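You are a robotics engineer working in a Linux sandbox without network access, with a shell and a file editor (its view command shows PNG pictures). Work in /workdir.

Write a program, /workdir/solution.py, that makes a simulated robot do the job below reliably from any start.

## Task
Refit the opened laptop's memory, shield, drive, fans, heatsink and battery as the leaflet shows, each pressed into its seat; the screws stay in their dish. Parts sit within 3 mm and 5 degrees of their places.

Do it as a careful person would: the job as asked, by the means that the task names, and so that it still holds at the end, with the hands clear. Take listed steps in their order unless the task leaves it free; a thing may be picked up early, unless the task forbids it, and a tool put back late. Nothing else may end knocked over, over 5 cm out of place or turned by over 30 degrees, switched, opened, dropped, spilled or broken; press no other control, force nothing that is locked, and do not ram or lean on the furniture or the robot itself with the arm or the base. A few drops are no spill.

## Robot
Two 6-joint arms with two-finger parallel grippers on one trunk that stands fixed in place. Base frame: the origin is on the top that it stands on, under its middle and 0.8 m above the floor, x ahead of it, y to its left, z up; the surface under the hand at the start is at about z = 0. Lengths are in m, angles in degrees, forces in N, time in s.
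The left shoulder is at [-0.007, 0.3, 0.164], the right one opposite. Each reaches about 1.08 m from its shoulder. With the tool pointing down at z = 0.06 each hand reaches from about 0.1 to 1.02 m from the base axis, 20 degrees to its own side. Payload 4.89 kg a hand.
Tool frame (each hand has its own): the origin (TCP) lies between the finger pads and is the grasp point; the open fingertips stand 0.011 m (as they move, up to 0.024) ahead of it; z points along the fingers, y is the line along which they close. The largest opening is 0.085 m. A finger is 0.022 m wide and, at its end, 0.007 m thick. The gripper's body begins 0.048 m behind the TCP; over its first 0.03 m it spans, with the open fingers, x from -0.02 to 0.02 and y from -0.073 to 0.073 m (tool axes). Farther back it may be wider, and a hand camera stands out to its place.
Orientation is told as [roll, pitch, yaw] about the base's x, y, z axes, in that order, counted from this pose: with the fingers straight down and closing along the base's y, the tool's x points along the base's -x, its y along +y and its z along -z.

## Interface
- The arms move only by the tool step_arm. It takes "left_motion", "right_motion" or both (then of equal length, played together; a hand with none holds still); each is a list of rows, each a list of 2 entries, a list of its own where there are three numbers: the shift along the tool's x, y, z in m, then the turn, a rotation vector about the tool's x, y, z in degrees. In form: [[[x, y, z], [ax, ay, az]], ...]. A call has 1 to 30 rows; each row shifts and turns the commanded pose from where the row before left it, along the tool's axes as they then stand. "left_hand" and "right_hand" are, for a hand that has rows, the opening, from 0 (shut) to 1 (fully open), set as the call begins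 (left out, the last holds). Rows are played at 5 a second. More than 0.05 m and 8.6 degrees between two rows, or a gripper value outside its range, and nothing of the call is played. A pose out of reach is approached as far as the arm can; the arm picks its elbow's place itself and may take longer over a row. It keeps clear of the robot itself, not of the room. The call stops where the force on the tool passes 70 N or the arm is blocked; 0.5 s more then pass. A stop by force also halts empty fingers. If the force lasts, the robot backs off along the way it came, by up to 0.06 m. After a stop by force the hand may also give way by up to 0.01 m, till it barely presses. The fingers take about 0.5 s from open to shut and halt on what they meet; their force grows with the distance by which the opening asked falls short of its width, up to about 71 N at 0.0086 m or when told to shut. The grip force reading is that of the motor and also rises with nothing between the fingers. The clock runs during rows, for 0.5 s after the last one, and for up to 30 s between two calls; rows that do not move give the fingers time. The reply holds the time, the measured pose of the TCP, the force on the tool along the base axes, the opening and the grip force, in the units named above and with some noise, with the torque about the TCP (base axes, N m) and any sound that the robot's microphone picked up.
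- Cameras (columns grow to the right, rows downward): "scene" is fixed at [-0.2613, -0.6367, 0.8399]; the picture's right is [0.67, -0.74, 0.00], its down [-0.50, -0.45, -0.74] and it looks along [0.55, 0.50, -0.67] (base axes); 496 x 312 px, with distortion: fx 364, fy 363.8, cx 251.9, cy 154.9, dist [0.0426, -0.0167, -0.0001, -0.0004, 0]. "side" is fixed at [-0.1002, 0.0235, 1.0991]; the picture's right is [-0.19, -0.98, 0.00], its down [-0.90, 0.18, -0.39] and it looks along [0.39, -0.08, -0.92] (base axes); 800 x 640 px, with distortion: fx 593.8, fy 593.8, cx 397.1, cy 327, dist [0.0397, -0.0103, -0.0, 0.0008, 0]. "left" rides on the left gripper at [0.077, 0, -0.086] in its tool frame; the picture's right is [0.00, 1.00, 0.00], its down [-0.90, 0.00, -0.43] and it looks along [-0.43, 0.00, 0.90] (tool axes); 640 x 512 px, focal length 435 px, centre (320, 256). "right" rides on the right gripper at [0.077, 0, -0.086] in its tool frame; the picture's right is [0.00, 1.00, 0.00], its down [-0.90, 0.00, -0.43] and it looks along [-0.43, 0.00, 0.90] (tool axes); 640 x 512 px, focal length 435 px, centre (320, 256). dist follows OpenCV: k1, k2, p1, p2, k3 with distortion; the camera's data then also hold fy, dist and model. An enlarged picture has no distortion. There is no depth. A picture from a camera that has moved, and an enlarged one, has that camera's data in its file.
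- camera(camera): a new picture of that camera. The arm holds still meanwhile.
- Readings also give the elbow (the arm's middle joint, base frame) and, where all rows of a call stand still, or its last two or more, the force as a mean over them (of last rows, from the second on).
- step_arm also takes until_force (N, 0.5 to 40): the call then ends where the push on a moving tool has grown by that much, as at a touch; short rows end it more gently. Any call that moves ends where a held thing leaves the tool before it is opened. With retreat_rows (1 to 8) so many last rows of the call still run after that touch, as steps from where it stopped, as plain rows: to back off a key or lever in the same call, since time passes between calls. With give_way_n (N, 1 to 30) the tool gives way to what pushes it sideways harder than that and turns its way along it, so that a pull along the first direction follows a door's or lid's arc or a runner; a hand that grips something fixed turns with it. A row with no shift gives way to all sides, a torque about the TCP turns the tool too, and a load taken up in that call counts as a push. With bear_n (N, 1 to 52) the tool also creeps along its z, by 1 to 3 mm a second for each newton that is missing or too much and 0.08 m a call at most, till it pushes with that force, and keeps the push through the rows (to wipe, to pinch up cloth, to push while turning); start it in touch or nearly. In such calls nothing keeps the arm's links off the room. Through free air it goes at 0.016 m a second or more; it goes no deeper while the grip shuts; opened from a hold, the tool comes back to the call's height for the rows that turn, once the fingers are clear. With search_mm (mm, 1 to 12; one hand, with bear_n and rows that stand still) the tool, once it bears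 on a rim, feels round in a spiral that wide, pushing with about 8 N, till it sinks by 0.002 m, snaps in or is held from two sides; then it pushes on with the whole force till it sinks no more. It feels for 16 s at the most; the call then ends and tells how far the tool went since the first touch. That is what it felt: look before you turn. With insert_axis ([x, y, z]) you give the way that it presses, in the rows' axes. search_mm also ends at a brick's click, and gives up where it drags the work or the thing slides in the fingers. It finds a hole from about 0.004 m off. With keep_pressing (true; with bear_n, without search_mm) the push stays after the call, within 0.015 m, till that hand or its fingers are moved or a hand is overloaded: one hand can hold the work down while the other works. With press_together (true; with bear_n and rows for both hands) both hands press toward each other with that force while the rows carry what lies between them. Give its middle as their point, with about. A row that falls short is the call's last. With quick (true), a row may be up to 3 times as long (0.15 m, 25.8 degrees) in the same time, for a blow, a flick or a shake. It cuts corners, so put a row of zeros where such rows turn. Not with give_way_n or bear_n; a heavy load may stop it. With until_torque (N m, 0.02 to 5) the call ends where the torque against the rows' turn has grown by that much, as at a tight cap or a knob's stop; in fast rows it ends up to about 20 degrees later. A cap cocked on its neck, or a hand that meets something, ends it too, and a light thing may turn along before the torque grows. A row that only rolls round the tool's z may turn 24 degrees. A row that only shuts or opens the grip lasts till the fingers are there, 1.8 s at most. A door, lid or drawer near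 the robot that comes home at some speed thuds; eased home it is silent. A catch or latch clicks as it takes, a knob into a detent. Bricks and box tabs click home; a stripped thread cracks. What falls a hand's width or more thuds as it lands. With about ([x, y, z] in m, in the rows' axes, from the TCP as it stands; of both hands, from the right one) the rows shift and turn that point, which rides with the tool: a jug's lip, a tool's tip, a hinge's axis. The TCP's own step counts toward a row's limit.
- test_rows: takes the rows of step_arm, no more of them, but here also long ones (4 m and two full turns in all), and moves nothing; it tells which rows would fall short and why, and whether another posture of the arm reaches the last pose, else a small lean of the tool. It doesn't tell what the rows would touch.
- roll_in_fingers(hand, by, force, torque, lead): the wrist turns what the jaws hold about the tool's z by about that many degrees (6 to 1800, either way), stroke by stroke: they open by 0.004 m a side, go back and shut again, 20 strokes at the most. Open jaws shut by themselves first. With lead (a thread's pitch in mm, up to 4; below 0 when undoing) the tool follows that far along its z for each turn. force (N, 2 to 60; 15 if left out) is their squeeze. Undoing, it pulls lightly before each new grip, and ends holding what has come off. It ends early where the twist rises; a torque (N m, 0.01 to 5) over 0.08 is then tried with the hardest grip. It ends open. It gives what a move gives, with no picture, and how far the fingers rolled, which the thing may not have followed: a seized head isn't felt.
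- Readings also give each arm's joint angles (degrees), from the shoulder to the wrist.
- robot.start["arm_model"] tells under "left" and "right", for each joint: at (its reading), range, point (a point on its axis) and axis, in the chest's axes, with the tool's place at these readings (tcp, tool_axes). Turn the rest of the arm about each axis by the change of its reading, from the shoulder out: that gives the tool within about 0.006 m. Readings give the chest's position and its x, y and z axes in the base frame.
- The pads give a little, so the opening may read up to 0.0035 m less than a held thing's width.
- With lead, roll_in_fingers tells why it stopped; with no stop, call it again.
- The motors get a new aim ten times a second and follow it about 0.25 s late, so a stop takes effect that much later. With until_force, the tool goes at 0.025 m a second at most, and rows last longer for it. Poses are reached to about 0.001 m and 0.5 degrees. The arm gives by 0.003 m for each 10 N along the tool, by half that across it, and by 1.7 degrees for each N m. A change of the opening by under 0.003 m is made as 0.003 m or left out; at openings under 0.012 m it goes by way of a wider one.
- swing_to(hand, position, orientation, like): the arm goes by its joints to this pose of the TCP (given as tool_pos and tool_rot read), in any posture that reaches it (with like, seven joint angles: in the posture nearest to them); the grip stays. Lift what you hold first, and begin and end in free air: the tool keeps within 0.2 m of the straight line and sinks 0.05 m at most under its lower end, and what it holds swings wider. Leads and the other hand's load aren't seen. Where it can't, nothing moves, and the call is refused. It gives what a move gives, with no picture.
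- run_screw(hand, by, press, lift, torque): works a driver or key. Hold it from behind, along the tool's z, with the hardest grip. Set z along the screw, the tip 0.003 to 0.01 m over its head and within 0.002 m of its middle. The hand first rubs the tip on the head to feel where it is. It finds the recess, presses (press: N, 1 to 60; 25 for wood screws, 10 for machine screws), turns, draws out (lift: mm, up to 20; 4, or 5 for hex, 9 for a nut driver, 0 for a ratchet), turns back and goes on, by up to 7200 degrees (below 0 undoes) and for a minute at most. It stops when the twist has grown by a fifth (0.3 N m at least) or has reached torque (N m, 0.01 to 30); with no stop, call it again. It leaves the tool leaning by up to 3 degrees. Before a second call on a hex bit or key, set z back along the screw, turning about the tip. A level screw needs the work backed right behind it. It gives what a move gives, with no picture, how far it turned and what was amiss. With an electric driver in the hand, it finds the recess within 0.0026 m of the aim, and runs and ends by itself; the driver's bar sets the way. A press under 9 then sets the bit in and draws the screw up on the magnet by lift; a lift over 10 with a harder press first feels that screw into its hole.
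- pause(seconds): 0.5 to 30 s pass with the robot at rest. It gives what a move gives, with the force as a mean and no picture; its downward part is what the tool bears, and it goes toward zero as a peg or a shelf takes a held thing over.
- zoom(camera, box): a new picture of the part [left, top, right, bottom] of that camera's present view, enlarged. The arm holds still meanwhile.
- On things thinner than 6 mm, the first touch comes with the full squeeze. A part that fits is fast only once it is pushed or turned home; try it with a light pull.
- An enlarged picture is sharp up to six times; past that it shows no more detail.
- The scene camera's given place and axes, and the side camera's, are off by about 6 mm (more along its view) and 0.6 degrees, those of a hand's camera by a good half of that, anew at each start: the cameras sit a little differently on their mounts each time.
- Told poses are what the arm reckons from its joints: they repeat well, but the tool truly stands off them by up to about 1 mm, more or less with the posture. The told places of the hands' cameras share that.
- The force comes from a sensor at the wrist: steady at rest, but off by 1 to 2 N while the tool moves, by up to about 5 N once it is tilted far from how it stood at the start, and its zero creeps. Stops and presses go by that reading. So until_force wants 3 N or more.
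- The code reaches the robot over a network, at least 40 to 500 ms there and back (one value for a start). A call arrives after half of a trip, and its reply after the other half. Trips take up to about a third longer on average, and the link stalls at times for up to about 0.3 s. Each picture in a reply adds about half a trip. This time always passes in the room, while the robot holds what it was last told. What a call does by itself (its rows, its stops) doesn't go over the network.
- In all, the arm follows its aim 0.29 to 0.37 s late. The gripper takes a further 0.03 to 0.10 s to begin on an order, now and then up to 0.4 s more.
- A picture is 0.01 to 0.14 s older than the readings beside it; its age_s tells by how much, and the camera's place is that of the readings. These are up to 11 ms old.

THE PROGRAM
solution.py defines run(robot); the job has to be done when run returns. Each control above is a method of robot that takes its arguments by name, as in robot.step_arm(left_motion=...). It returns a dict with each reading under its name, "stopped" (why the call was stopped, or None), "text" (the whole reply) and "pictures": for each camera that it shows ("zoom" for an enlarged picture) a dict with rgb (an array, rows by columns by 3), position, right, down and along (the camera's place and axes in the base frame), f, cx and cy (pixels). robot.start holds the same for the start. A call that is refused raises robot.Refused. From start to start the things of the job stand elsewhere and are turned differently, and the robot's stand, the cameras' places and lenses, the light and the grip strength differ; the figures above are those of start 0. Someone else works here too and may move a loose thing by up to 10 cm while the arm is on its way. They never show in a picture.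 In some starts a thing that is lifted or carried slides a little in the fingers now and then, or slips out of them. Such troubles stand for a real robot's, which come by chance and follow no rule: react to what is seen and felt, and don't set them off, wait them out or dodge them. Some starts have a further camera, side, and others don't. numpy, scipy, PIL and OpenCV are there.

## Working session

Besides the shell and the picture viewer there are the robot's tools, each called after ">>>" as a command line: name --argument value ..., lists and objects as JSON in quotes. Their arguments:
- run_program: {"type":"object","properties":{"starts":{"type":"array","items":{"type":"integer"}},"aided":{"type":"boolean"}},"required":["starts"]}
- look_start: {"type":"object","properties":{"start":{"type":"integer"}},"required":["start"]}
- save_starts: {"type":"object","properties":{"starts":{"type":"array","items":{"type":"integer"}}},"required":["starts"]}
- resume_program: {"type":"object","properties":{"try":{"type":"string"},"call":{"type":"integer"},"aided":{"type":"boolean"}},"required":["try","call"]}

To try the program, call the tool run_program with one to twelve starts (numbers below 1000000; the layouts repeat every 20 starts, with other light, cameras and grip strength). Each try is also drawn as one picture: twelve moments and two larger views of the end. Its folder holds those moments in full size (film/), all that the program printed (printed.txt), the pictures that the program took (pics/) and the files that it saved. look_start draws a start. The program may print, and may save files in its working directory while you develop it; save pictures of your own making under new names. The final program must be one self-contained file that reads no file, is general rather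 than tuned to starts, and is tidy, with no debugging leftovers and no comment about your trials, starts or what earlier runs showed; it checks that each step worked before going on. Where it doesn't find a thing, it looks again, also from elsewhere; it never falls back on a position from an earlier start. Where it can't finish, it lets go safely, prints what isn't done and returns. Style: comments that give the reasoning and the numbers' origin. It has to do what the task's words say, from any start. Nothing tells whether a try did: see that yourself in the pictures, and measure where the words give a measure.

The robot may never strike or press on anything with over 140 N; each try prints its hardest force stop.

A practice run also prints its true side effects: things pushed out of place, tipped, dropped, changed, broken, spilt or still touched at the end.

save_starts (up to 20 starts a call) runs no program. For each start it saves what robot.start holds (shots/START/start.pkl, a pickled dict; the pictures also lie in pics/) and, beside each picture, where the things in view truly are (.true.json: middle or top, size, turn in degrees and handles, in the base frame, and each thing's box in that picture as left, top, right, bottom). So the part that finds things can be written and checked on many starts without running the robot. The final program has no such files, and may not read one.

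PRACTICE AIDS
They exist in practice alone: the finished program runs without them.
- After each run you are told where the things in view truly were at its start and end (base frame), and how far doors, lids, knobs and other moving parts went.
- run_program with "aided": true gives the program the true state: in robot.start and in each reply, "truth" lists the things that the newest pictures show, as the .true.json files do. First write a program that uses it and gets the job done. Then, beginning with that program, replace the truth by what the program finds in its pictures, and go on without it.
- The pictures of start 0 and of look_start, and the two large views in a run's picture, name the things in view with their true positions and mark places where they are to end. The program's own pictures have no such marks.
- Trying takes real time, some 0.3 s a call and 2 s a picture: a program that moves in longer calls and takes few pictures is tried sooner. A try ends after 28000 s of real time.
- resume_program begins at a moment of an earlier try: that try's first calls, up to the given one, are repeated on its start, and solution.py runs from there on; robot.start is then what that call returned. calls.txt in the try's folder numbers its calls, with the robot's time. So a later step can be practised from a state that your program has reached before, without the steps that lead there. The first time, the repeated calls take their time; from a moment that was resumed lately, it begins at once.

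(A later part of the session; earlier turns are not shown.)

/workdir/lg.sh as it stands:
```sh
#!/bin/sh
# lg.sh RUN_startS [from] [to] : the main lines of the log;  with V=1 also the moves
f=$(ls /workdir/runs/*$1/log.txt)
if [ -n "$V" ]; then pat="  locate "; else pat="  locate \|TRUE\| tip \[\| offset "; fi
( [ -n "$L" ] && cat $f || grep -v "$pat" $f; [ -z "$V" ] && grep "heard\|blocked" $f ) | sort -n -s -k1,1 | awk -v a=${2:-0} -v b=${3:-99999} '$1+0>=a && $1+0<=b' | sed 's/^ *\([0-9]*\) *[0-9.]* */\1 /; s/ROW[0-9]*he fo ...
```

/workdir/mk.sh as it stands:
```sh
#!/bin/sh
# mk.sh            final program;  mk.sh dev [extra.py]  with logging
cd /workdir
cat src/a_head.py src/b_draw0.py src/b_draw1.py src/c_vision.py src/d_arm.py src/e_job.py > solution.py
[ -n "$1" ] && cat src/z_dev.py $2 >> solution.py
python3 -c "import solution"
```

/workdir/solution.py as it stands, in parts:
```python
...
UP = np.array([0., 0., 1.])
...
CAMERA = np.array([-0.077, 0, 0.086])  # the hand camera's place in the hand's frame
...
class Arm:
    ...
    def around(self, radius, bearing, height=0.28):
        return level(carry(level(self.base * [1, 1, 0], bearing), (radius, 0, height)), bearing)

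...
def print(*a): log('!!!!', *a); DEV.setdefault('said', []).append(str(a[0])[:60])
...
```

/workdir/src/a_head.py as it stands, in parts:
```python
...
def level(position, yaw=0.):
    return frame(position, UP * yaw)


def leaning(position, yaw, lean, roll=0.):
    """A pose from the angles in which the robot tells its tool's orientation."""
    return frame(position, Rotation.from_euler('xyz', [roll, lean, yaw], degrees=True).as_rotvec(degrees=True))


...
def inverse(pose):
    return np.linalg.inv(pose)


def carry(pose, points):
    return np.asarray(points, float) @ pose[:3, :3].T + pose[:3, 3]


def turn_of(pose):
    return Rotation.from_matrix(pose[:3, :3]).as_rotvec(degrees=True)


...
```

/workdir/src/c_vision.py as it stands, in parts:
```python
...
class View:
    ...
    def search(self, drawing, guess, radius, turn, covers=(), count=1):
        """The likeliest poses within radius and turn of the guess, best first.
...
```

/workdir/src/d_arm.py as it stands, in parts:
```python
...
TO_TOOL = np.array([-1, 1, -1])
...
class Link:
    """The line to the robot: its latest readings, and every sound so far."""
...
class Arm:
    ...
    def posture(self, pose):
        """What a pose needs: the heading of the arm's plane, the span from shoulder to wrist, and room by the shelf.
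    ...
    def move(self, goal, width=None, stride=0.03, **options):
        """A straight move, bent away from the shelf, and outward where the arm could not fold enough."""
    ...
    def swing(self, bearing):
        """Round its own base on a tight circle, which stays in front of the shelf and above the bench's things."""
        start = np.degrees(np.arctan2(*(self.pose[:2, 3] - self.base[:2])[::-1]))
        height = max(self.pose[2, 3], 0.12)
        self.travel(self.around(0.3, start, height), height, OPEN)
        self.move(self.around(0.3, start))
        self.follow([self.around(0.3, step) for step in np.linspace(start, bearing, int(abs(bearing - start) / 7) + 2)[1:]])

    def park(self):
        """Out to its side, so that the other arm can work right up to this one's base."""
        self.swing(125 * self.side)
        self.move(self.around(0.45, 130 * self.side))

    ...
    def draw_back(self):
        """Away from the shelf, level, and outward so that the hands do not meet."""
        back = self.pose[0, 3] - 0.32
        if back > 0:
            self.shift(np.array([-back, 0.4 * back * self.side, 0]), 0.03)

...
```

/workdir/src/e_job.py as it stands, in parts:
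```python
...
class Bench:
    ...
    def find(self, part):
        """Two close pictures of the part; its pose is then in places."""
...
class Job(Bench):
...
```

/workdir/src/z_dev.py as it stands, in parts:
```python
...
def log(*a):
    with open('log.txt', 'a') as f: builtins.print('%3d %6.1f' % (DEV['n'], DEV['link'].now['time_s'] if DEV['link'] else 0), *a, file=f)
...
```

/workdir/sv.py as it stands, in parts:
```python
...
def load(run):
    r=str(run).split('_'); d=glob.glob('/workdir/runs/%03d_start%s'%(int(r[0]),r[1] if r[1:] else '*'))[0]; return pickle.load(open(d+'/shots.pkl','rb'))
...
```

View /workdir/runs/035_start2/film.png

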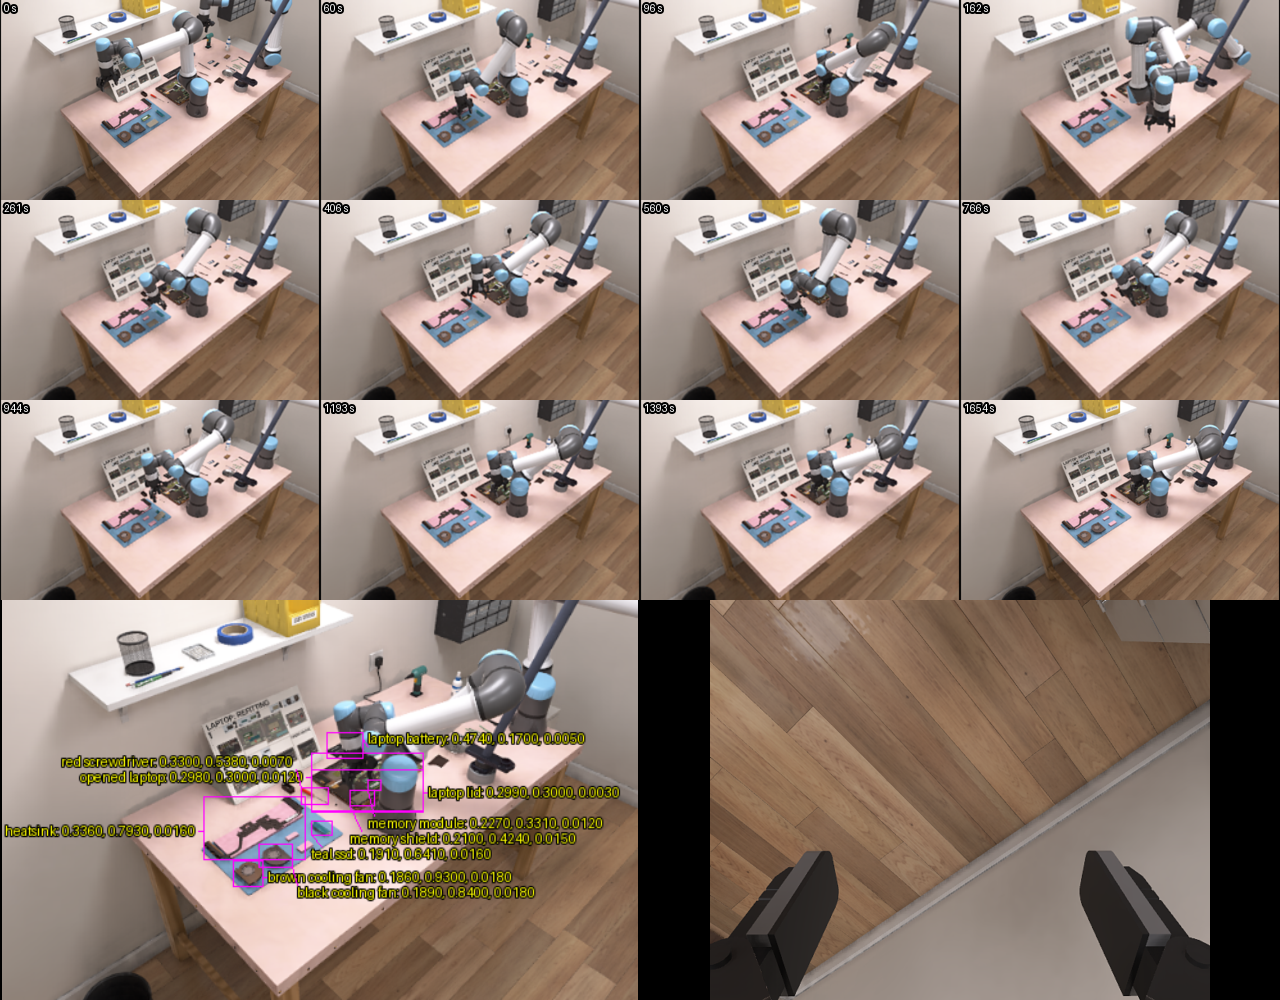

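```bash
cd /workdir && V=1 L=1 ./lg.sh 035_start2 108 126; echo; V=1 L=1 ./lg.sh 035_start2 570 584; echo;  V=1 L=1 ./lg.sh 035_start0 318 345; cat runs/035_start2/pics/*117*.json | head -30; grep -l test_rows runs/*/solution.py | head
```

```text
110 locate DRIVE [105, 107, 110] (195.38 638.11 16.82 | 0.54 -0.29 89.60) 0.85 moved (-0.04 0.08 -0.04 | -0.12 -0.37 0.09)
113 left dn tip [195.47 634.1 19.65] [0.1, 22.2, 89.8] F [-0.9, 0.1, 1.3] w 0.0853 0.0 
114 left {'left_hand': 0.908} tip [195.46 633.22 17.59] [0.1, 22.2, 89.8] F [-0.8, 0.1, 1.3] w 0.0797 16.0 
117 locate DRIVE [117] (195.12 637.88 51.54 | 0.74 -0.53 89.54) 1.00 moved (-0.04 0.36 0.12 | -0.03 -0.28 -0.05)
117 >> place drive
119 !!!! drive: the left hand did not arrive: out of reach
123 left dn tip [195.15 633.64 15.48] [-0.3, 22.1, 89.8] F [-1.0, 0.6, 2.8] w 0.0797 17.6 ['touch']
124 left {'left_hand': 0.985} tip [195.74 633.79 16.42] [-0.3, 22.1, 89.8] F [-1.1, -0.1, 1.2] w 0.0845 0.1 

570 locate SHIELD [570] (178.03 653.59 52.10 | -14.93 0.15 3.49) 0.88 moved (-0.34 -0.77 -0.26 | -0.05 0.00 0.10)
570 >> place shield
572 !!!! shield: the left hand did not arrive: out of reach
575 left dn tip [207. 424.01 41.81] [-1.9, 18.2, 0.0] F [-0.8, 0.8, 0.6] w 0.074 17.2 
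576 left dn tip [207. 424.01 41.81] [-1.9, 18.2, 0.0] F [-0.8, 0.6, 0.5] w 0.074 17.4 
577 left {'left_hand': 0.918} tip [207.54 424.07 43.46] [-1.9, 18.2, 0.0] F [-0.7, 0.8, 0.6] w 0.0788 0.1 
579 !!!! shield: the left hand did not arrive: out of reach
580 left {'left_hand': 0.974} tip [207.86 423.92 60.02] [-1.9, 18.2, 0.0] F [-0.7, 0.6, 0.0] w 0.0829 0.0 
582 !!!! shield: the left hand did not arrive: out of reach
583 left {'left_hand': 1.0} tip [208.28 423.96 62.11] [-1.9, 18.2, 0.0] F [-0.4, 0.7, -0.1] w 0.0853 0.1 

318 locate HEATSINK [313, 315, 318] (341.70 179.94 18.57 | -0.78 -0.06 0.08) 0.80 moved (-0.05 0.05 0.09 | -0.04 0.02 -0.03)
320 left dn tip [297.46 90.32 14.8 ] [0.1, 0.2, 90.9] F [0.0, 0.5, 0.0] w 0.0252 0.1 ['touch']
321 left {'left_hand': 0.118} tip [297.92 91.13 14.64] [0.2, 0.4, 90.9] F [-0.2, 0.2, -1.1] w 0.016 41.4 
324 locate HEATSINK [324] (340.75 181.18 52.17 | -0.71 -0.43 0.26) 0.66 moved (-0.55 1.14 -0.18 | 0.07 -0.38 0.18)
324 >> place heatsink
327 locate HEATSINK [327] (258.72 -301.24 50.47 | 0.21 0.03 0.41) 0.54 moved (-0.27 0.04 -0.12 | -0.06 -0.25 0.15)
327 locate LAPTOP [327] (297.90 -299.11 0.25 | 0.05 0.06 0.12) 0.93 moved (-0.39 0.22 0.18 | -0.01 -0.04 -0.06)
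327 offset heatsink (-1.33 -0.60 35.98 | 0.16 -0.03 0.29) held (89.27 -44.35 -19.87 | -0.99 -0.39 -90.49)
328 left dn tip [ 215.31 -391.65 20.14] [0.9, -0.6, 90.9] F [-0.4, 0.5, -1.3] w 0.0157 41.2 
330 locate HEATSINK [330] (260.45 -300.59 24.26 | 0.06 -0.06 -0.05) 0.55 moved (-0.03 0.19 -0.12 | 0.05 -0.19 0.04)
330 locate LAPTOP [330] (297.91 -299.09 0.06 | 0.06 0.04 0.11) 0.91 moved (0.01 0.02 -0.19 | 0.00 -0.02 -0.01)
330 offset heatsink (0.42 -0.00 9.98 | 0.01 -0.10 -0.16) held (89.46 -44.33 -19.99 | -1.10 -0.57 -90.45)
331 left dn tip [ 217.06 -390.12 13.54] [0.8, -0.9, 90.4] F [-0.7, -0.1, -0.9] w 0.0157 41.3 
333 locate HEATSINK [333] (260.52 -300.42 16.84 | -0.32 0.11 0.02) 0.53 moved (-0.20 -0.06 0.06 | -0.18 0.07 0.07)
333 locate LAPTOP [333] (298.06 -299.12 0.27 | 0.07 0.01 0.10) 0.90 moved (0.15 -0.03 0.21 | 0.01 -0.03 -0.01)
333 offset heatsink (0.35 0.18 2.36 | -0.39 0.10 -0.08) held (89.40 -44.13 -19.93 | -1.19 -0.37 -90.38)
334 left dn tip [ 216.63 -389.98 12.54] [1.1, -0.3, 90.4] F [-0.2, -0.4, 0.0] w 0.0157 41.4 ['touch']
335 left {'left_hand': 0.232} tip [ 216.07 -390.2 12.55] [1.5, 0.0, 90.4] F [-0.2, 0.6, -0.8] w 0.02 0.1 ['heard: pop']
336 left {} tip [ 216.07 -390.1 52.45] [1.5, 0.0, 90.4] F [-0.2, 0.4, -1.6] w 0.02 0.0 ['heard: snap']
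337 !!!! heatsink: the left hand did not arrive: out of reach
338 left {'left_hand': 0.282} tip [ 216.07 -390.1 54.73] [1.5, 0.0, 90.4] F [0.0, 0.4, -1.5] w 0.0239 0.2 
340 !!!! heatsink: the left hand did not arrive: out of reach
341 left {'left_hand': 0.328} tip [ 216.08 -390.1 54.9 ] [1.5, 0.0, 90.4] F [0.0, 0.4, -1.7] w 0.0281 0.1 
343 !!!! heatsink: the left hand did not arrive: out of reach
344 left {'left_hand': 0.378} tip [ 216.09 -390.1 55.22] [1.5, 0.0, 90.4] F [0.2, 0.6, -1.7] w 0.032 0.1 
runs/005_start4/solution.pycat: 'runs/035_start2/pics/*117*.json': No such file or directory
```

```bash
cd /workdir && grep -n -B3 -A12 test_rows runs/005_start4/solution.py | head -60; head -c 1500 runs/005_start4/printed.txt; python3 - <<'E'
import pickle,numpy as np
import solution as S
for r,n in (('035_start2',117),('035_start0',336)):
    st=pickle.loads(pickle.load(open('runs/%s/states.pkl'%r,'rb'))[n]); print(st['laptop'][:3,3])
E
```

```text
62-    rv = Rot.from_matrix(Ra.T @ R).as_rotvec()
63-    rows = [[(Ra.T@(p1-p0)).tolist(), np.degrees(rv).tolist()], [(R.T@(np.array(p)-p1)).tolist(), [0,0,0]]]
64-    try:
65:        r = x.r.test_rows(**{h+'_motion': rows})
66-        return r['text'].replace('\n', ' | ')
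67-    except x.r.Refused as e:
68-        return 'REFUSED '+str(e)
69-def run(robot):
70-    x = X(robot)
71-    x.go('right', [0.45,-0.55,0.25])
72-    x.go('left', [0.35,0.3,0.2])
73-    T = {'C ssd':(0.188,0.295), 'C mem':(0.225,0.326), 'C fanL':(0.27,0.42), 'B shield':(0.216,0.479), 'B ssd':(0.251,0.385), 'B mem':(0.281,0.48), 'B fanbl':(0.239,0.586),
74-         'A ssd':(0.188,-0.305), 'A fanR':(0.27,-0.42), 'A batt':(0.474,-0.43)}
75-    for n,(a,b) in T.items():
76-        for yaw in (0, 90, -90, 179):
77-            print(n, yaw, test(x, 'left', [a,b,0.03], ori(0,0,yaw)))
C ssd 0 left hand would fall short: row 1, 2 (row 1: the arm would meet the robot's body; short by 0.037 m and 0.0 degrees; no clear posture reaches the last pose from here; it does with the tool turned by [0.0, 30.0, 0.0] degrees about the base axes)
C ssd 90 left hand would fall short: row 1, 2 (row 1: the arm would meet the robot's body; short by 0.042 m and 20.0 degrees; no clear posture reaches the last pose from here; it does with the tool turned by [11.0, 11.0, 0.0] degrees about the base axes)
C ssd -90 left hand would fall short: row 1, 2 (row 1: the arm would meet the robot's body; short by 0.045 m and 22.0 degrees; no clear posture reaches the last pose from here; it does with the tool turned by [11.0, 11.0, 0.0] degrees about the base axes)
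C ssd 179 left hand would fall short: row 1, 2 (row 1: the arm would meet the robot's body; short by 0.012 m and 12.0 degrees; no clear posture reaches the last pose from here; it does with the tool turned by [15.0, 0.0, 0.0] degrees about the base axes)
C mem 0 left hand would fall short: row 1, 2 (row 1: the arm would meet the robot's body; short by 0.02 m and 0.0 degrees; no clear posture reaches the last pose from here; it does with the tool turned by [11.0, 11.0, 0.0] degrees about the base axes)
C mem 90 left hand would fall short: row 1, 2 (row 1: the arm would meet the robot's body; short by 0.021 m and 12.0 degrees; no clear posture reaches the last pose from here; it does with the tool turned by [0.0, 15.0, 0.0] degre[ 0.3  0.3 -0. ]
[ 0.3 -0.3  0. ]
```

```bash
cd /workdir && cat > extra.py <<'E'

def trows(arm, poses):
    steps = [inverse(a) @ b for a, b in zip([arm.pose] + poses, poses)]
    rows = [[(TO_TOOL * s[:3, 3]).tolist(), (TO_TOOL * turn_of(s)).tolist()] for s in steps]
    try: return arm.link.robot.test_rows(**{arm.name + '_motion': rows})['text']
    except Exception as e: return 'REFUSED ' + str(e)
def dev_run(robot):
    job = Job(robot)
    for arm in job.arms: arm.draw_back()
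    job.arms[1].park(); arm = job.arm; arm.swing(0); arm.move(level((0.38, 0.42, 0.12)))
    out = []
    for z in (0.03, 0.08):
      for yaw in (-135, -90, -45, 0, 45, 90, 135):
        for lean in (-15, 0, 10, 20, 28):
            poses = [leaning((0.06 + 0.26 - 0.006 * i, 0.42, z), yaw, lean) for i in range(28)]
            t = trows(arm, poses); out.append((poses, t)); log(z, yaw, lean, t[:60], '...', t[t.find('('):][:110])
    arm.move(level((0.3, -0.2, 0.1)))
    for yaw in (0, 90, -90, 45, -45):
        for lean in (-15, 0, 15):
          for xy in (0.216, -0.39), (0.28, -0.42), (0.19, -0.3):
            poses = [leaning((*xy, 0.03), yaw, lean)] + [leaning((*xy, 0.03 + 0.008 * i), yaw, lean) for i in range(1, 28)]
            t = trows(arm, poses); out.append((poses, t)); log(xy, yaw, lean, t[:50], '...', t[t.find('('):][:110])
    pickle.dump(out, open('reach.pkl', 'wb'))
E
./mk.sh dev extra.py
```

```text
(no output)
```

>>> run_program --starts '[2]'

```text
start 2: the program ran to its end; ended at 39 s after 126 calls; force stops 0; side effects: none; picture: runs/050_start2/film.png
truly, at the start (base frame, m): memory module middle [0.228, 0.734, 0.016], turned -91.0 degrees; memory shield middle [0.163, 0.734, 0.013], turned -91.0 degrees; teal ssd middle [0.196, 0.639, 0.016], turned -1.0 degrees; brown cooling fan middle [0.186, 0.931, 0.018], turned -91.0 degrees; black cooling fan middle [0.189, 0.841, 0.018], turned -91.0 degrees; heatsink middle [0.336, 0.793, 0.016], turned -91.0 degrees; laptop battery middle [0.474, 0.17, 0.005], turned -90.0 degrees; red antenna lead middle [0.363, 0.097, 0.045], turned to 150.0 degrees (shut 0.0, open 150.0); laptop parts rest middle [0.259, 0.788, 0.008], turned -91.0 degrees; left fan wheel middle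 [0.198, 0.934, 0.018], turned to 0.0 degrees (shut 0.0, open 360.0); right fan wheel middle [0.197, 0.834, 0.018], turned to -0.0 degrees (shut 0.0, open 360.0); nylon spudger middle [0.38, -0.035, 0.003], turned 87.0 degrees; tweezers leg middle [0.313, 0.057, 0.004], turned to -0.0 degrees (shut 0.0, open 3.0); steel tweezers middle [0.323, 0.063, 0.005], turned -90.0 degrees; blue memory module middle [0.385, -0.13, 0.001], turned -95.0 degrees; black ssd middle [0.33, -0.13, 0.001], turned -82.0 degrees
truly, at the end (base frame, m): memory module middle [0.228, 0.734, 0.016], turned -91.0 degrees; memory shield middle [0.163, 0.734, 0.013], turned -91.0 degrees; teal ssd middle [0.196, 0.639, 0.016], turned -1.0 degrees; brown cooling fan middle [0.186, 0.931, 0.018], turned -91.0 degrees; black cooling fan middle [0.189, 0.841, 0.018], turned -91.0 degrees; heatsink middle [0.336, 0.793, 0.016], turned -91.0 degrees; laptop battery middle [0.474, 0.17, 0.005], turned -90.0 degrees; black ssd middle [0.33, -0.13, 0.001], turned -82.0 degrees; blue memory module middle [0.385, -0.13, 0.001], turned -95.0 degrees; thermal paste syringe middle [0.187, -0.17, 0.005], turned -90.0 degrees; foam swab middle [0.264, -0.307, 0.002], turned -12.0 degrees; foam swab middle [0.19, -0.233, 0.002], turned -93.0 degrees; foam swab middle [0.185, -0.249, 0.002], turned -88.0 degrees; foam swab middle [0.176, -0.212, 0.002], turned -86.0 degrees; syringe cap middle [0.152, -0.17, 0.004], turned -90.0 degrees; screw dish middle [0.175, -0.085, 0.009], turned -90.0 degrees
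truly, parts that move: red antenna lead turns from 0 (shut) to 150 (open) degrees: 150 at the start, 150 to 150 on the way, 150 at the end; left fan wheel turns from 0 (shut) to 360 (open) degrees: 0 at the start, 0 to 0 on the way, 0 at the end; right fan wheel turns from 0 (shut) to 360 (open) degrees: -0 at the start, -0 to -0 on the way, -0 at the end; tweezers leg turns from 0 (shut) to 3 (open) degrees: -0 at the start, -0 to -0 on the way, -0 at the end; white antenna lead turns from 0 (shut) to 150 (open) degrees: 0 at the start, 0 to 0 on the way, 0 at the end; audio board ribbon cable turns from 0 (shut) to 50 (open) degrees: -0 at the start, -0 to -0 on the way, -0 at the end; touchpad ribbon cable turns from 0 (shut) to 50 (open) degrees: -0 at the start, -0 to -0 on the way, -0 at the end; keyboard ribbon cable turns from 0 (shut) to 50 (open) degrees: -0 at the start, -0 to -0 on the way, -0 at the end
real 45 s; 0 troubles;  0 seated
```

```bash
cd /workdir && python3 - <<'E'
import pickle,re,numpy as np, solution as S
out=pickle.load(open('runs/050_start2/reach.pkl','rb'))
print(out[0][1]); 
class R: start=pickle.load(open('shots/2/start.pkl','rb'))
arm=S.Arm(S.Link(R),'left')
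for poses,t in out:
    m=re.search(r'\(row (\d+): ([^;]*);',t)
    P=poses[0]; ang=S.Rotation.from_matrix(P[:3,:3]).as_euler('xyz',degrees=True)
    if not m: print(P[:3,3].round(3),ang[::-1][:2].round(),'ok', 'span %.3f'%arm.posture(poses[-1])[1]); continue
    i=int(m.group(1))-1; Q=poses[min(i,len(poses)-1)]
    cam=S.carry(Q,S.CAMERA); 
    print(P[:3,3].round(3),ang[::-1][:2].round(),'first bad',Q[:3,3].round(3),'r %.3f'%np.hypot(*(Q[:2,3]-arm.base[:2])),'cam r %.3f'%np.hypot(*(cam[:2]-arm.base[:2])),'span %.3f'%arm.posture(Q)[1],m.group(2)[-28:])
E
```

```text
left hand would fall short: row 11, 12, 13, 14, 15, 16, 17, 18, 19, 20, 21, 22, 23, 24, 25, 26, 27, 28 (row 11: joint 6 at its end (1 is at the shoulder); short by 0.007 m and 0.0 degrees; no clear posture reaches the last pose from here)
[0.32 0.42 0.03] [-135.  -15.] first bad [0.26 0.42 0.03] r 0.200 cam r 0.277 span 0.169 s end (1 is at the shoulder)
[0.32 0.42 0.03] [-135.    0.] first bad [0.3  0.42 0.03] r 0.242 cam r 0.302 span 0.148  would meet the robot's body
[0.32 0.42 0.03] [-135.   10.] first bad [0.32 0.42 0.03] r 0.260 cam r 0.306 span 0.126  would meet the robot's body
[0.32 0.42 0.03] [-135.   20.] first bad [0.32 0.42 0.03] r 0.260 cam r 0.292 span 0.091  would meet the robot's body
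[0.32 0.42 0.03] [-135.   28.] first bad [0.32 0.42 0.03] r 0.260 cam r 0.280 span 0.065  would meet the robot's body
[0.32 0.42 0.03] [-90. -15.] first bad [0.28 0.42 0.03] r 0.218 cam r 0.239 span 0.148  would meet the robot's body
[0.32 0.42 0.03] [-90.   0.] first bad [0.3  0.42 0.03] r 0.242 cam r 0.254 span 0.148  would meet the robot's body
[0.32 0.42 0.03] [-90.  10.] first bad [0.3  0.42 0.03] r 0.242 cam r 0.250 span 0.144  would meet the robot's body
[0.32 0.42 0.03] [-90.  20.] first bad [0.3  0.42 0.03] r 0.242 cam r 0.246 span 0.146  would meet the robot's body
[0.32 0.42 0.03] [-90.  28.] first bad [0.29 0.42 0.03] r 0.230 cam r 0.232 span 0.141  would meet the robot's body
[0.32 0.42 0.03] [-45. -15.] first bad [0.32 0.42 0.03] r 0.260 cam r 0.204 span 0.126  would meet the robot's body
[0.32 0.42 0.03] [-45.   0.] first bad [0.3  0.42 0.03] r 0.242 cam r 0.195 span 0.148  would meet the robot's body
[0.32 0.42 0.03] [-45.  10.] first bad [0.27 0.42 0.03] r 0.206 cam r 0.169 span 0.146  would meet the robot's body
[0.32 0.42 0.03] [-45.  20.] first bad [0.23 0.42 0.03] r 0.170 cam r 0.143 span 0.144  would meet the robot's body
[0.32 0.42 0.03] [-45.  28.] first bad [0.2  0.42 0.03] r 0.140 cam r 0.122 span 0.143  would meet the robot's body
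[0.32 0.42 0.03] [  0. -15.] first bad [0.32 0.42 0.03] r 0.260 cam r 0.163 span 0.000  would meet the robot's body
[0.32 0.42 0.03] [0. 0.] first bad [0.3  0.42 0.03] r 0.242 cam r 0.165 span 0.148  would meet the robot's body
[0.32 0.42 0.03] [ 0. 10.] first bad [0.25 0.42 0.03] r 0.188 cam r 0.127 span 0.148  would meet the robot's body
[0.32 0.42 0.03] [ 0. 20.] first bad [0.2  0.42 0.03] r 0.140 cam r 0.097 span 0.146  would meet the robot's body
[0.32 0.42 0.03] [ 0. 28.] first bad [0.18 0.42 0.03] r 0.122 cam r 0.094 span 0.157  would meet the robot's body
[0.32 0.42 0.03] [ 45. -15.] first bad [0.32 0.42 0.03] r 0.260 cam r 0.204 span 0.108  would meet the robot's body
[0.32 0.42 0.03] [45.  0.] first bad [0.3  0.42 0.03] r 0.242 cam r 0.195 span 0.148  would meet the robot's body
[0.32 0.42 0.03] [45. 10.] first bad [0.27 0.42 0.03] r 0.206 cam r 0.169 span 0.156  would meet the robot's body
[0.32 0.42 0.03] [45. 20.] first bad [0.25 0.42 0.03] r 0.188 cam r 0.161 span 0.176  would meet the robot's body
[0.32 0.42 0.03] [45. 28.] first bad [0.23 0.42 0.03] r 0.170 cam r 0.152 span 0.187  would meet the robot's body
[0.32 0.42 0.03] [ 90. -15.] first bad [0.3  0.42 0.03] r 0.242 cam r 0.261 span 0.144  would meet the robot's body
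[0.32 0.42 0.03] [90.  0.] first bad [0.3  0.42 0.03] r 0.242 cam r 0.254 span 0.148  would meet the robot's body
[0.32 0.42 0.03] [90. 10.] first bad [0.29 0.42 0.03] r 0.230 cam r 0.238 span 0.149  would meet the robot's body
[0.32 0.42 0.03] [90. 20.] first bad [0.27 0.42 0.03] r 0.212 cam r 0.216 span 0.151  would meet the robot's body
[0.32 0.42 0.03] [90. 28.] first bad [0.27 0.42 0.03] r 0.206 cam r 0.208 span 0.160  would meet the robot's body
[0.32 0.42 0.03] [135. -15.] first bad [0.25 0.42 0.03] r 0.188 cam r 0.265 span 0.145  would meet the robot's body
[0.32 0.42 0.03] [135.   0.] first bad [0.3  0.42 0.03] r 0.242 cam r 0.302 span 0.148  would meet the robot's body
[0.32 0.42 0.03] [135.  10.] first bad [0.32 0.42 0.03] r 0.260 cam r 0.306 span 0.137  would meet the robot's body
[0.32 0.42 0.03] [135.  20.] first bad [0.32 0.42 0.03] r 0.260 cam r 0.292 span 0.118  would meet the robot's body
[0.32 0.42 0.03] [135.  28.] first bad [0.32 0.42 0.03] r 0.260 cam r 0.280 span 0.000  would meet the robot's body
[0.32 0.42 0.08] [-135.  -15.] first bad [0.26 0.42 0.08] r 0.200 cam r 0.277 span 0.209 s end (1 is at the shoulder)
[0.32 0.42 0.08] [-135.    0.] first bad [0.25 0.42 0.08] r 0.194 cam r 0.254 span 0.000 s end (1 is at the shoulder)
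[0.32 0.42 0.08] [-135.   10.] first bad [0.3  0.42 0.08] r 0.236 cam r 0.282 span 0.150  would meet the robot's body
[0.32 0.42 0.08] [-135.   20.] first bad [0.32 0.42 0.08] r 0.260 cam r 0.292 span 0.130  would meet the robot's body
[0.32 0.42 0.08] [-135.   28.] first bad [0.32 0.42 0.08] r 0.260 cam r 0.280 span 0.102  would meet the robot's body
[0.32 0.42 0.08] [-90. -15.] first bad [0.27 0.42 0.08] r 0.206 cam r 0.228 span 0.185  would meet the robot's body
[0.32 0.42 0.08] [-90.   0.] first bad [0.25 0.42 0.08] r 0.188 cam r 0.203 span 0.000  would meet the robot's body
[0.32 0.42 0.08] [-90.  10.] first bad [0.25 0.42 0.08] r 0.194 cam r 0.203 span 0.000  would meet the robot's body
[0.32 0.42 0.08] [-90.  20.] first bad [0.26 0.42 0.08] r 0.200 cam r 0.205 span 0.151  would meet the robot's body
[0.32 0.42 0.08] [-90.  28.] first bad [0.25 0.42 0.08] r 0.194 cam r 0.196 span 0.148  would meet the robot's body
[0.32 0.42 0.08] [-45. -15.] first bad [0.3  0.42 0.08] r 0.242 cam r 0.187 span 0.163  would meet the robot's body
[0.32 0.42 0.08] [-45.   0.] first bad [0.26 0.42 0.08] r 0.200 cam r 0.155 span 0.000  would meet the robot's body
[0.32 0.42 0.08] [-45.  10.] first bad [0.24 0.42 0.08] r 0.176 cam r 0.140 span 0.169  would meet the robot's body
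[0.32 0.42 0.08] [-45.  20.] first bad [0.21 0.42 0.08] r 0.146 cam r 0.120 span 0.170  would meet the robot's body
[0.32 0.42 0.08] [-45.  28.] first bad [0.18 0.42 0.08] r 0.122 cam r 0.104 span 0.172  would meet the robot's body
[0.32 0.42 0.08] [  0. -15.] first bad [0.32 0.42 0.08] r 0.260 cam r 0.163 span 0.000  would meet the robot's body
[0.32 0.42 0.08] [0. 0.] first bad [0.25 0.42 0.08] r 0.188 cam r 0.111 span 0.000  would meet the robot's body
[0.32 0.42 0.08] [ 0. 10.] first bad [0.22 0.42 0.08] r 0.164 cam r 0.103 span 0.177  would meet the robot's body
[0.32 0.42 0.08] [ 0. 20.] first bad [0.2  0.42 0.08] r 0.140 cam r 0.097 span 0.190  would meet the robot's body
[0.32 0.42 0.08] [ 0. 28.] first bad [0.19 0.42 0.08] r 0.128 cam r 0.100 span 0.202  would meet the robot's body
[0.32 0.42 0.08] [ 45. -15.] first bad [0.32 0.42 0.08] r 0.260 cam r 0.204 span 0.147  would meet the robot's body
[0.32 0.42 0.08] [45.  0.] first bad [0.28 0.42 0.08] r 0.218 cam r 0.172 span 0.174  would meet the robot's body
[0.32 0.42 0.08] [45. 10.] first bad [0.26 0.42 0.08] r 0.200 cam r 0.163 span 0.194  would meet the robot's body
[0.32 0.42 0.08] [45. 20.] first bad [0.24 0.42 0.08] r 0.182 cam r 0.155 span 0.211  would meet the robot's body
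[0.32 0.42 0.08] [45. 28.] first bad [0.22 0.42 0.08] r 0.164 cam r 0.146 span 0.220  would meet the robot's body
[0.32 0.42 0.08] [ 90. -15.] first bad [0.25 0.42 0.08] r 0.194 cam r 0.217 span 0.149  would meet the robot's body
[0.32 0.42 0.08] [90.  0.] first bad [0.25 0.42 0.08] r 0.188 cam r 0.203 span 0.000  would meet the robot's body
[0.32 0.42 0.08] [90. 10.] first bad [0.26 0.42 0.08] r 0.200 cam r 0.209 span 0.177  would meet the robot's body
[0.32 0.42 0.08] [90. 20.] first bad [0.27 0.42 0.08] r 0.206 cam r 0.211 span 0.191  would meet the robot's body
[0.32 0.42 0.08] [90. 28.] first bad [0.27 0.42 0.08] r 0.212 cam r 0.214 span 0.204  would meet the robot's body
[0.32 0.42 0.08] [135. -15.] first bad [0.22 0.42 0.08] r 0.158 cam r 0.237 span 0.168  would meet the robot's body
[0.32 0.42 0.08] [135.   0.] first bad [0.26 0.42 0.08] r 0.200 cam r 0.260 span 0.000  would meet the robot's body
[0.32 0.42 0.08] [135.  10.] first bad [0.29 0.42 0.08] r 0.230 cam r 0.277 span 0.164  would meet the robot's body
[0.32 0.42 0.08] [135.  20.] first bad [0.31 0.42 0.08] r 0.254 cam r 0.286 span 0.161  would meet the robot's body
[0.32 0.42 0.08] [135.  28.] first bad [0.32 0.42 0.08] r 0.260 cam r 0.280 span 0.000  would meet the robot's body
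[ 0.22 -0.39  0.03] [  0. -15.] first bad [ 0.22 -0.39  0.03] r 0.825 cam r 0.812 span 0.711 arm would meet the other arm
[ 0.28 -0.42  0.03] [  0. -15.] first bad [ 0.28 -0.42  0.22] r 0.868 cam r 0.849 span 0.796 arm would meet the other arm
[ 0.19 -0.3   0.03] [  0. -15.] ok span 0.684
[ 0.22 -0.39  0.03] [0. 0.] first bad [ 0.22 -0.39  0.03] r 0.825 cam r 0.814 span 0.722 arm would meet the other arm
[ 0.28 -0.42  0.03] [0. 0.] first bad [ 0.28 -0.42  0.25] r 0.868 cam r 0.852 span 0.824 s end (1 is at the shoulder)
[ 0.19 -0.3   0.03] [0. 0.] ok span 0.699
[ 0.22 -0.39  0.03] [ 0. 15.] ok span 0.799
[ 0.28 -0.42  0.03] [ 0. 15.] first bad [ 0.28 -0.42  0.19] r 0.868 cam r 0.857 span 0.823 s end (1 is at the shoulder)
[ 0.19 -0.3   0.03] [ 0. 15.] ok span 0.713
[ 0.22 -0.39  0.03] [ 90. -15.] first bad [ 0.22 -0.39  0.03] r 0.825 cam r 0.920 span 0.789  would meet the robot's body
[ 0.28 -0.42  0.03] [ 90. -15.] first bad [ 0.28 -0.42  0.03] r 0.868 cam r 0.962 span 0.832 the arm is stretched
[ 0.19 -0.3   0.03] [ 90. -15.] ok span 0.765
[ 0.22 -0.39  0.03] [90.  0.] first bad [ 0.22 -0.39  0.03] r 0.825 cam r 0.901 span 0.722  would meet the robot's body
[ 0.28 -0.42  0.03] [90.  0.] first bad [ 0.28 -0.42  0.25] r 0.868 cam r 0.943 span 0.824 s end (1 is at the shoulder)
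[ 0.19 -0.3   0.03] [90.  0.] ok span 0.699
[ 0.22 -0.39  0.03] [90. 15.] ok span 0.717
[ 0.28 -0.42  0.03] [90. 15.] ok span 0.758
[ 0.19 -0.3   0.03] [90. 15.] ok span 0.631
[ 0.22 -0.39  0.03] [-90. -15.] first bad [ 0.22 -0.39  0.03] r 0.825 cam r 0.730 span 0.659  would meet the robot's body
[ 0.28 -0.42  0.03] [-90. -15.] ok span 0.758
[ 0.19 -0.3   0.03] [-90. -15.] ok span 0.631
[ 0.22 -0.39  0.03] [-90.   0.] first bad [ 0.22 -0.39  0.03] r 0.825 cam r 0.749 span 0.722  would meet the robot's body
[ 0.28 -0.42  0.03] [-90.   0.] first bad [ 0.28 -0.42  0.25] r 0.868 cam r 0.794 span 0.824 s end (1 is at the shoulder)
[ 0.19 -0.3   0.03] [-90.   0.] ok span 0.699
[ 0.22 -0.39  0.03] [-90.  15.] first bad [ 0.22 -0.39  0.03] r 0.825 cam r 0.774 span 0.789  would meet the robot's body
[ 0.28 -0.42  0.03] [-90.  15.] first bad [ 0.28 -0.42  0.03] r 0.868 cam r 0.818 span 0.832 the arm is stretched
[ 0.19 -0.3   0.03] [-90.  15.] ok span 0.765
[ 0.22 -0.39  0.03] [ 45. -15.] first bad [ 0.22 -0.39  0.03] r 0.825 cam r 0.883 span 0.760 arm would meet the other arm
[ 0.28 -0.42  0.03] [ 45. -15.] first bad [ 0.28 -0.42  0.03] r 0.868 cam r 0.921 span 0.800  would meet the robot's body
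[ 0.19 -0.3   0.03] [ 45. -15.] first bad [ 0.19 -0.3   0.03] r 0.732 cam r 0.791 span 0.668 arm would meet the other arm
[ 0.22 -0.39  0.03] [45.  0.] first bad [ 0.22 -0.39  0.03] r 0.825 cam r 0.870 span 0.722 arm would meet the other arm
[ 0.28 -0.42  0.03] [45.  0.] first bad [ 0.28 -0.42  0.09] r 0.868 cam r 0.910 span 0.777 arm would meet the other arm
[ 0.19 -0.3   0.03] [45.  0.] ok span 0.699
[ 0.22 -0.39  0.03] [45. 15.] ok span 0.746
[ 0.28 -0.42  0.03] [45. 15.] ok span 0.790
[ 0.19 -0.3   0.03] [45. 15.] ok span 0.661
[ 0.22 -0.39  0.03] [-45. -15.] first bad [ 0.22 -0.39  0.03] r 0.825 cam r 0.747 span 0.669  would meet the robot's body
[ 0.28 -0.42  0.03] [-45. -15.] ok span 0.765
[ 0.19 -0.3   0.03] [-45. -15.] first bad [ 0.19 -0.3   0.04] r 0.732 cam r 0.655 span 0.577  would meet the robot's body
[ 0.22 -0.39  0.03] [-45.   0.] first bad [ 0.22 -0.39  0.03] r 0.825 cam r 0.762 span 0.722  would meet the robot's body
[ 0.28 -0.42  0.03] [-45.   0.] first bad [ 0.28 -0.42  0.25] r 0.868 cam r 0.803 span 0.824 s end (1 is at the shoulder)
[ 0.19 -0.3   0.03] [-45.   0.] ok span 0.699
[ 0.22 -0.39  0.03] [-45.  15.] first bad [ 0.22 -0.39  0.21] r 0.825 cam r 0.782 span 0.826 s end (1 is at the shoulder)
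[ 0.28 -0.42  0.03] [-45.  15.] first bad [ 0.28 -0.42  0.03] r 0.868 cam r 0.824 span 0.826 s end (1 is at the shoulder)
[ 0.19 -0.3   0.03] [-45.  15.] ok span 0.756
```

```bash
cd /workdir && cat > rk.py <<'E'
import pickle,re,numpy as np, solution as S
from solution import *
out=pickle.load(open('runs/050_start2/reach.pkl','rb'))
class R: start=pickle.load(open('shots/2/start.pkl','rb'))
arm=S.Arm(S.Link(R),'left'); oth=S.Arm(S.Link(R),'right')
def seg(p,a,b):
    t=np.clip((p-a)@(b-a)/((b-a)@(b-a)),0,1); return np.linalg.norm(p-a-t*(b-a))
def body(a,heading):
    h=np.radians(heading); side=a.side*np.array([np.sin(h),-np.cos(h),0])
    return dict(col=(a.base*[1,1,0],a.base), sh=(a.base,a.base+0.138*side))
def feats(Q,a,heading):
    b=body(a,heading); f={}
    for k,(p,q) in b.items():
        f['cam-'+k]=seg(carry(Q,CAMERA),p,q)
        f['ax-'+k]=min(seg(carry(Q,UP*z),p,q) for z in np.arange(0.05,0.25,0.01))
        f['kn-'+k]=min(seg(carry(Q,(0,y,0.05)),p,q) for y in (-0.07,0.07))
    return f
ph=oth.posture(oth.around(0.45,-130))[0]; print(ph, arm.base)
for n,(poses,t) in enumerate(out):
    m=re.search(r'\(row (\d+): ([^;]*);',t)
    P=poses[0]; ang=S.Rotation.from_matrix(P[:3,:3]).as_euler('xyz',degrees=True)
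    i=int(m.group(1))-1 if m else 0; Q=poses[min(i,len(poses)-1)]
    if n<70 and (i==0 or arm.posture(Q)[1]<0.16): continue
    f=feats(Q,arm,arm.posture(Q)[0]) if n<70 else feats(Q,oth,ph)
    if n>=70 and min(f.values())>0.19: continue
    print(Q[:3,3].round(2),ang[::-1][:2].round(),i,' '.join('%s %.0f'%(k,v*1000) for k,v in f.items()),'span %.0f'%(1000*arm.posture(Q)[1]),m.group(2)[-9:] if m else 'ok')
E
python3 rk.py
```

```text
(no output)
```

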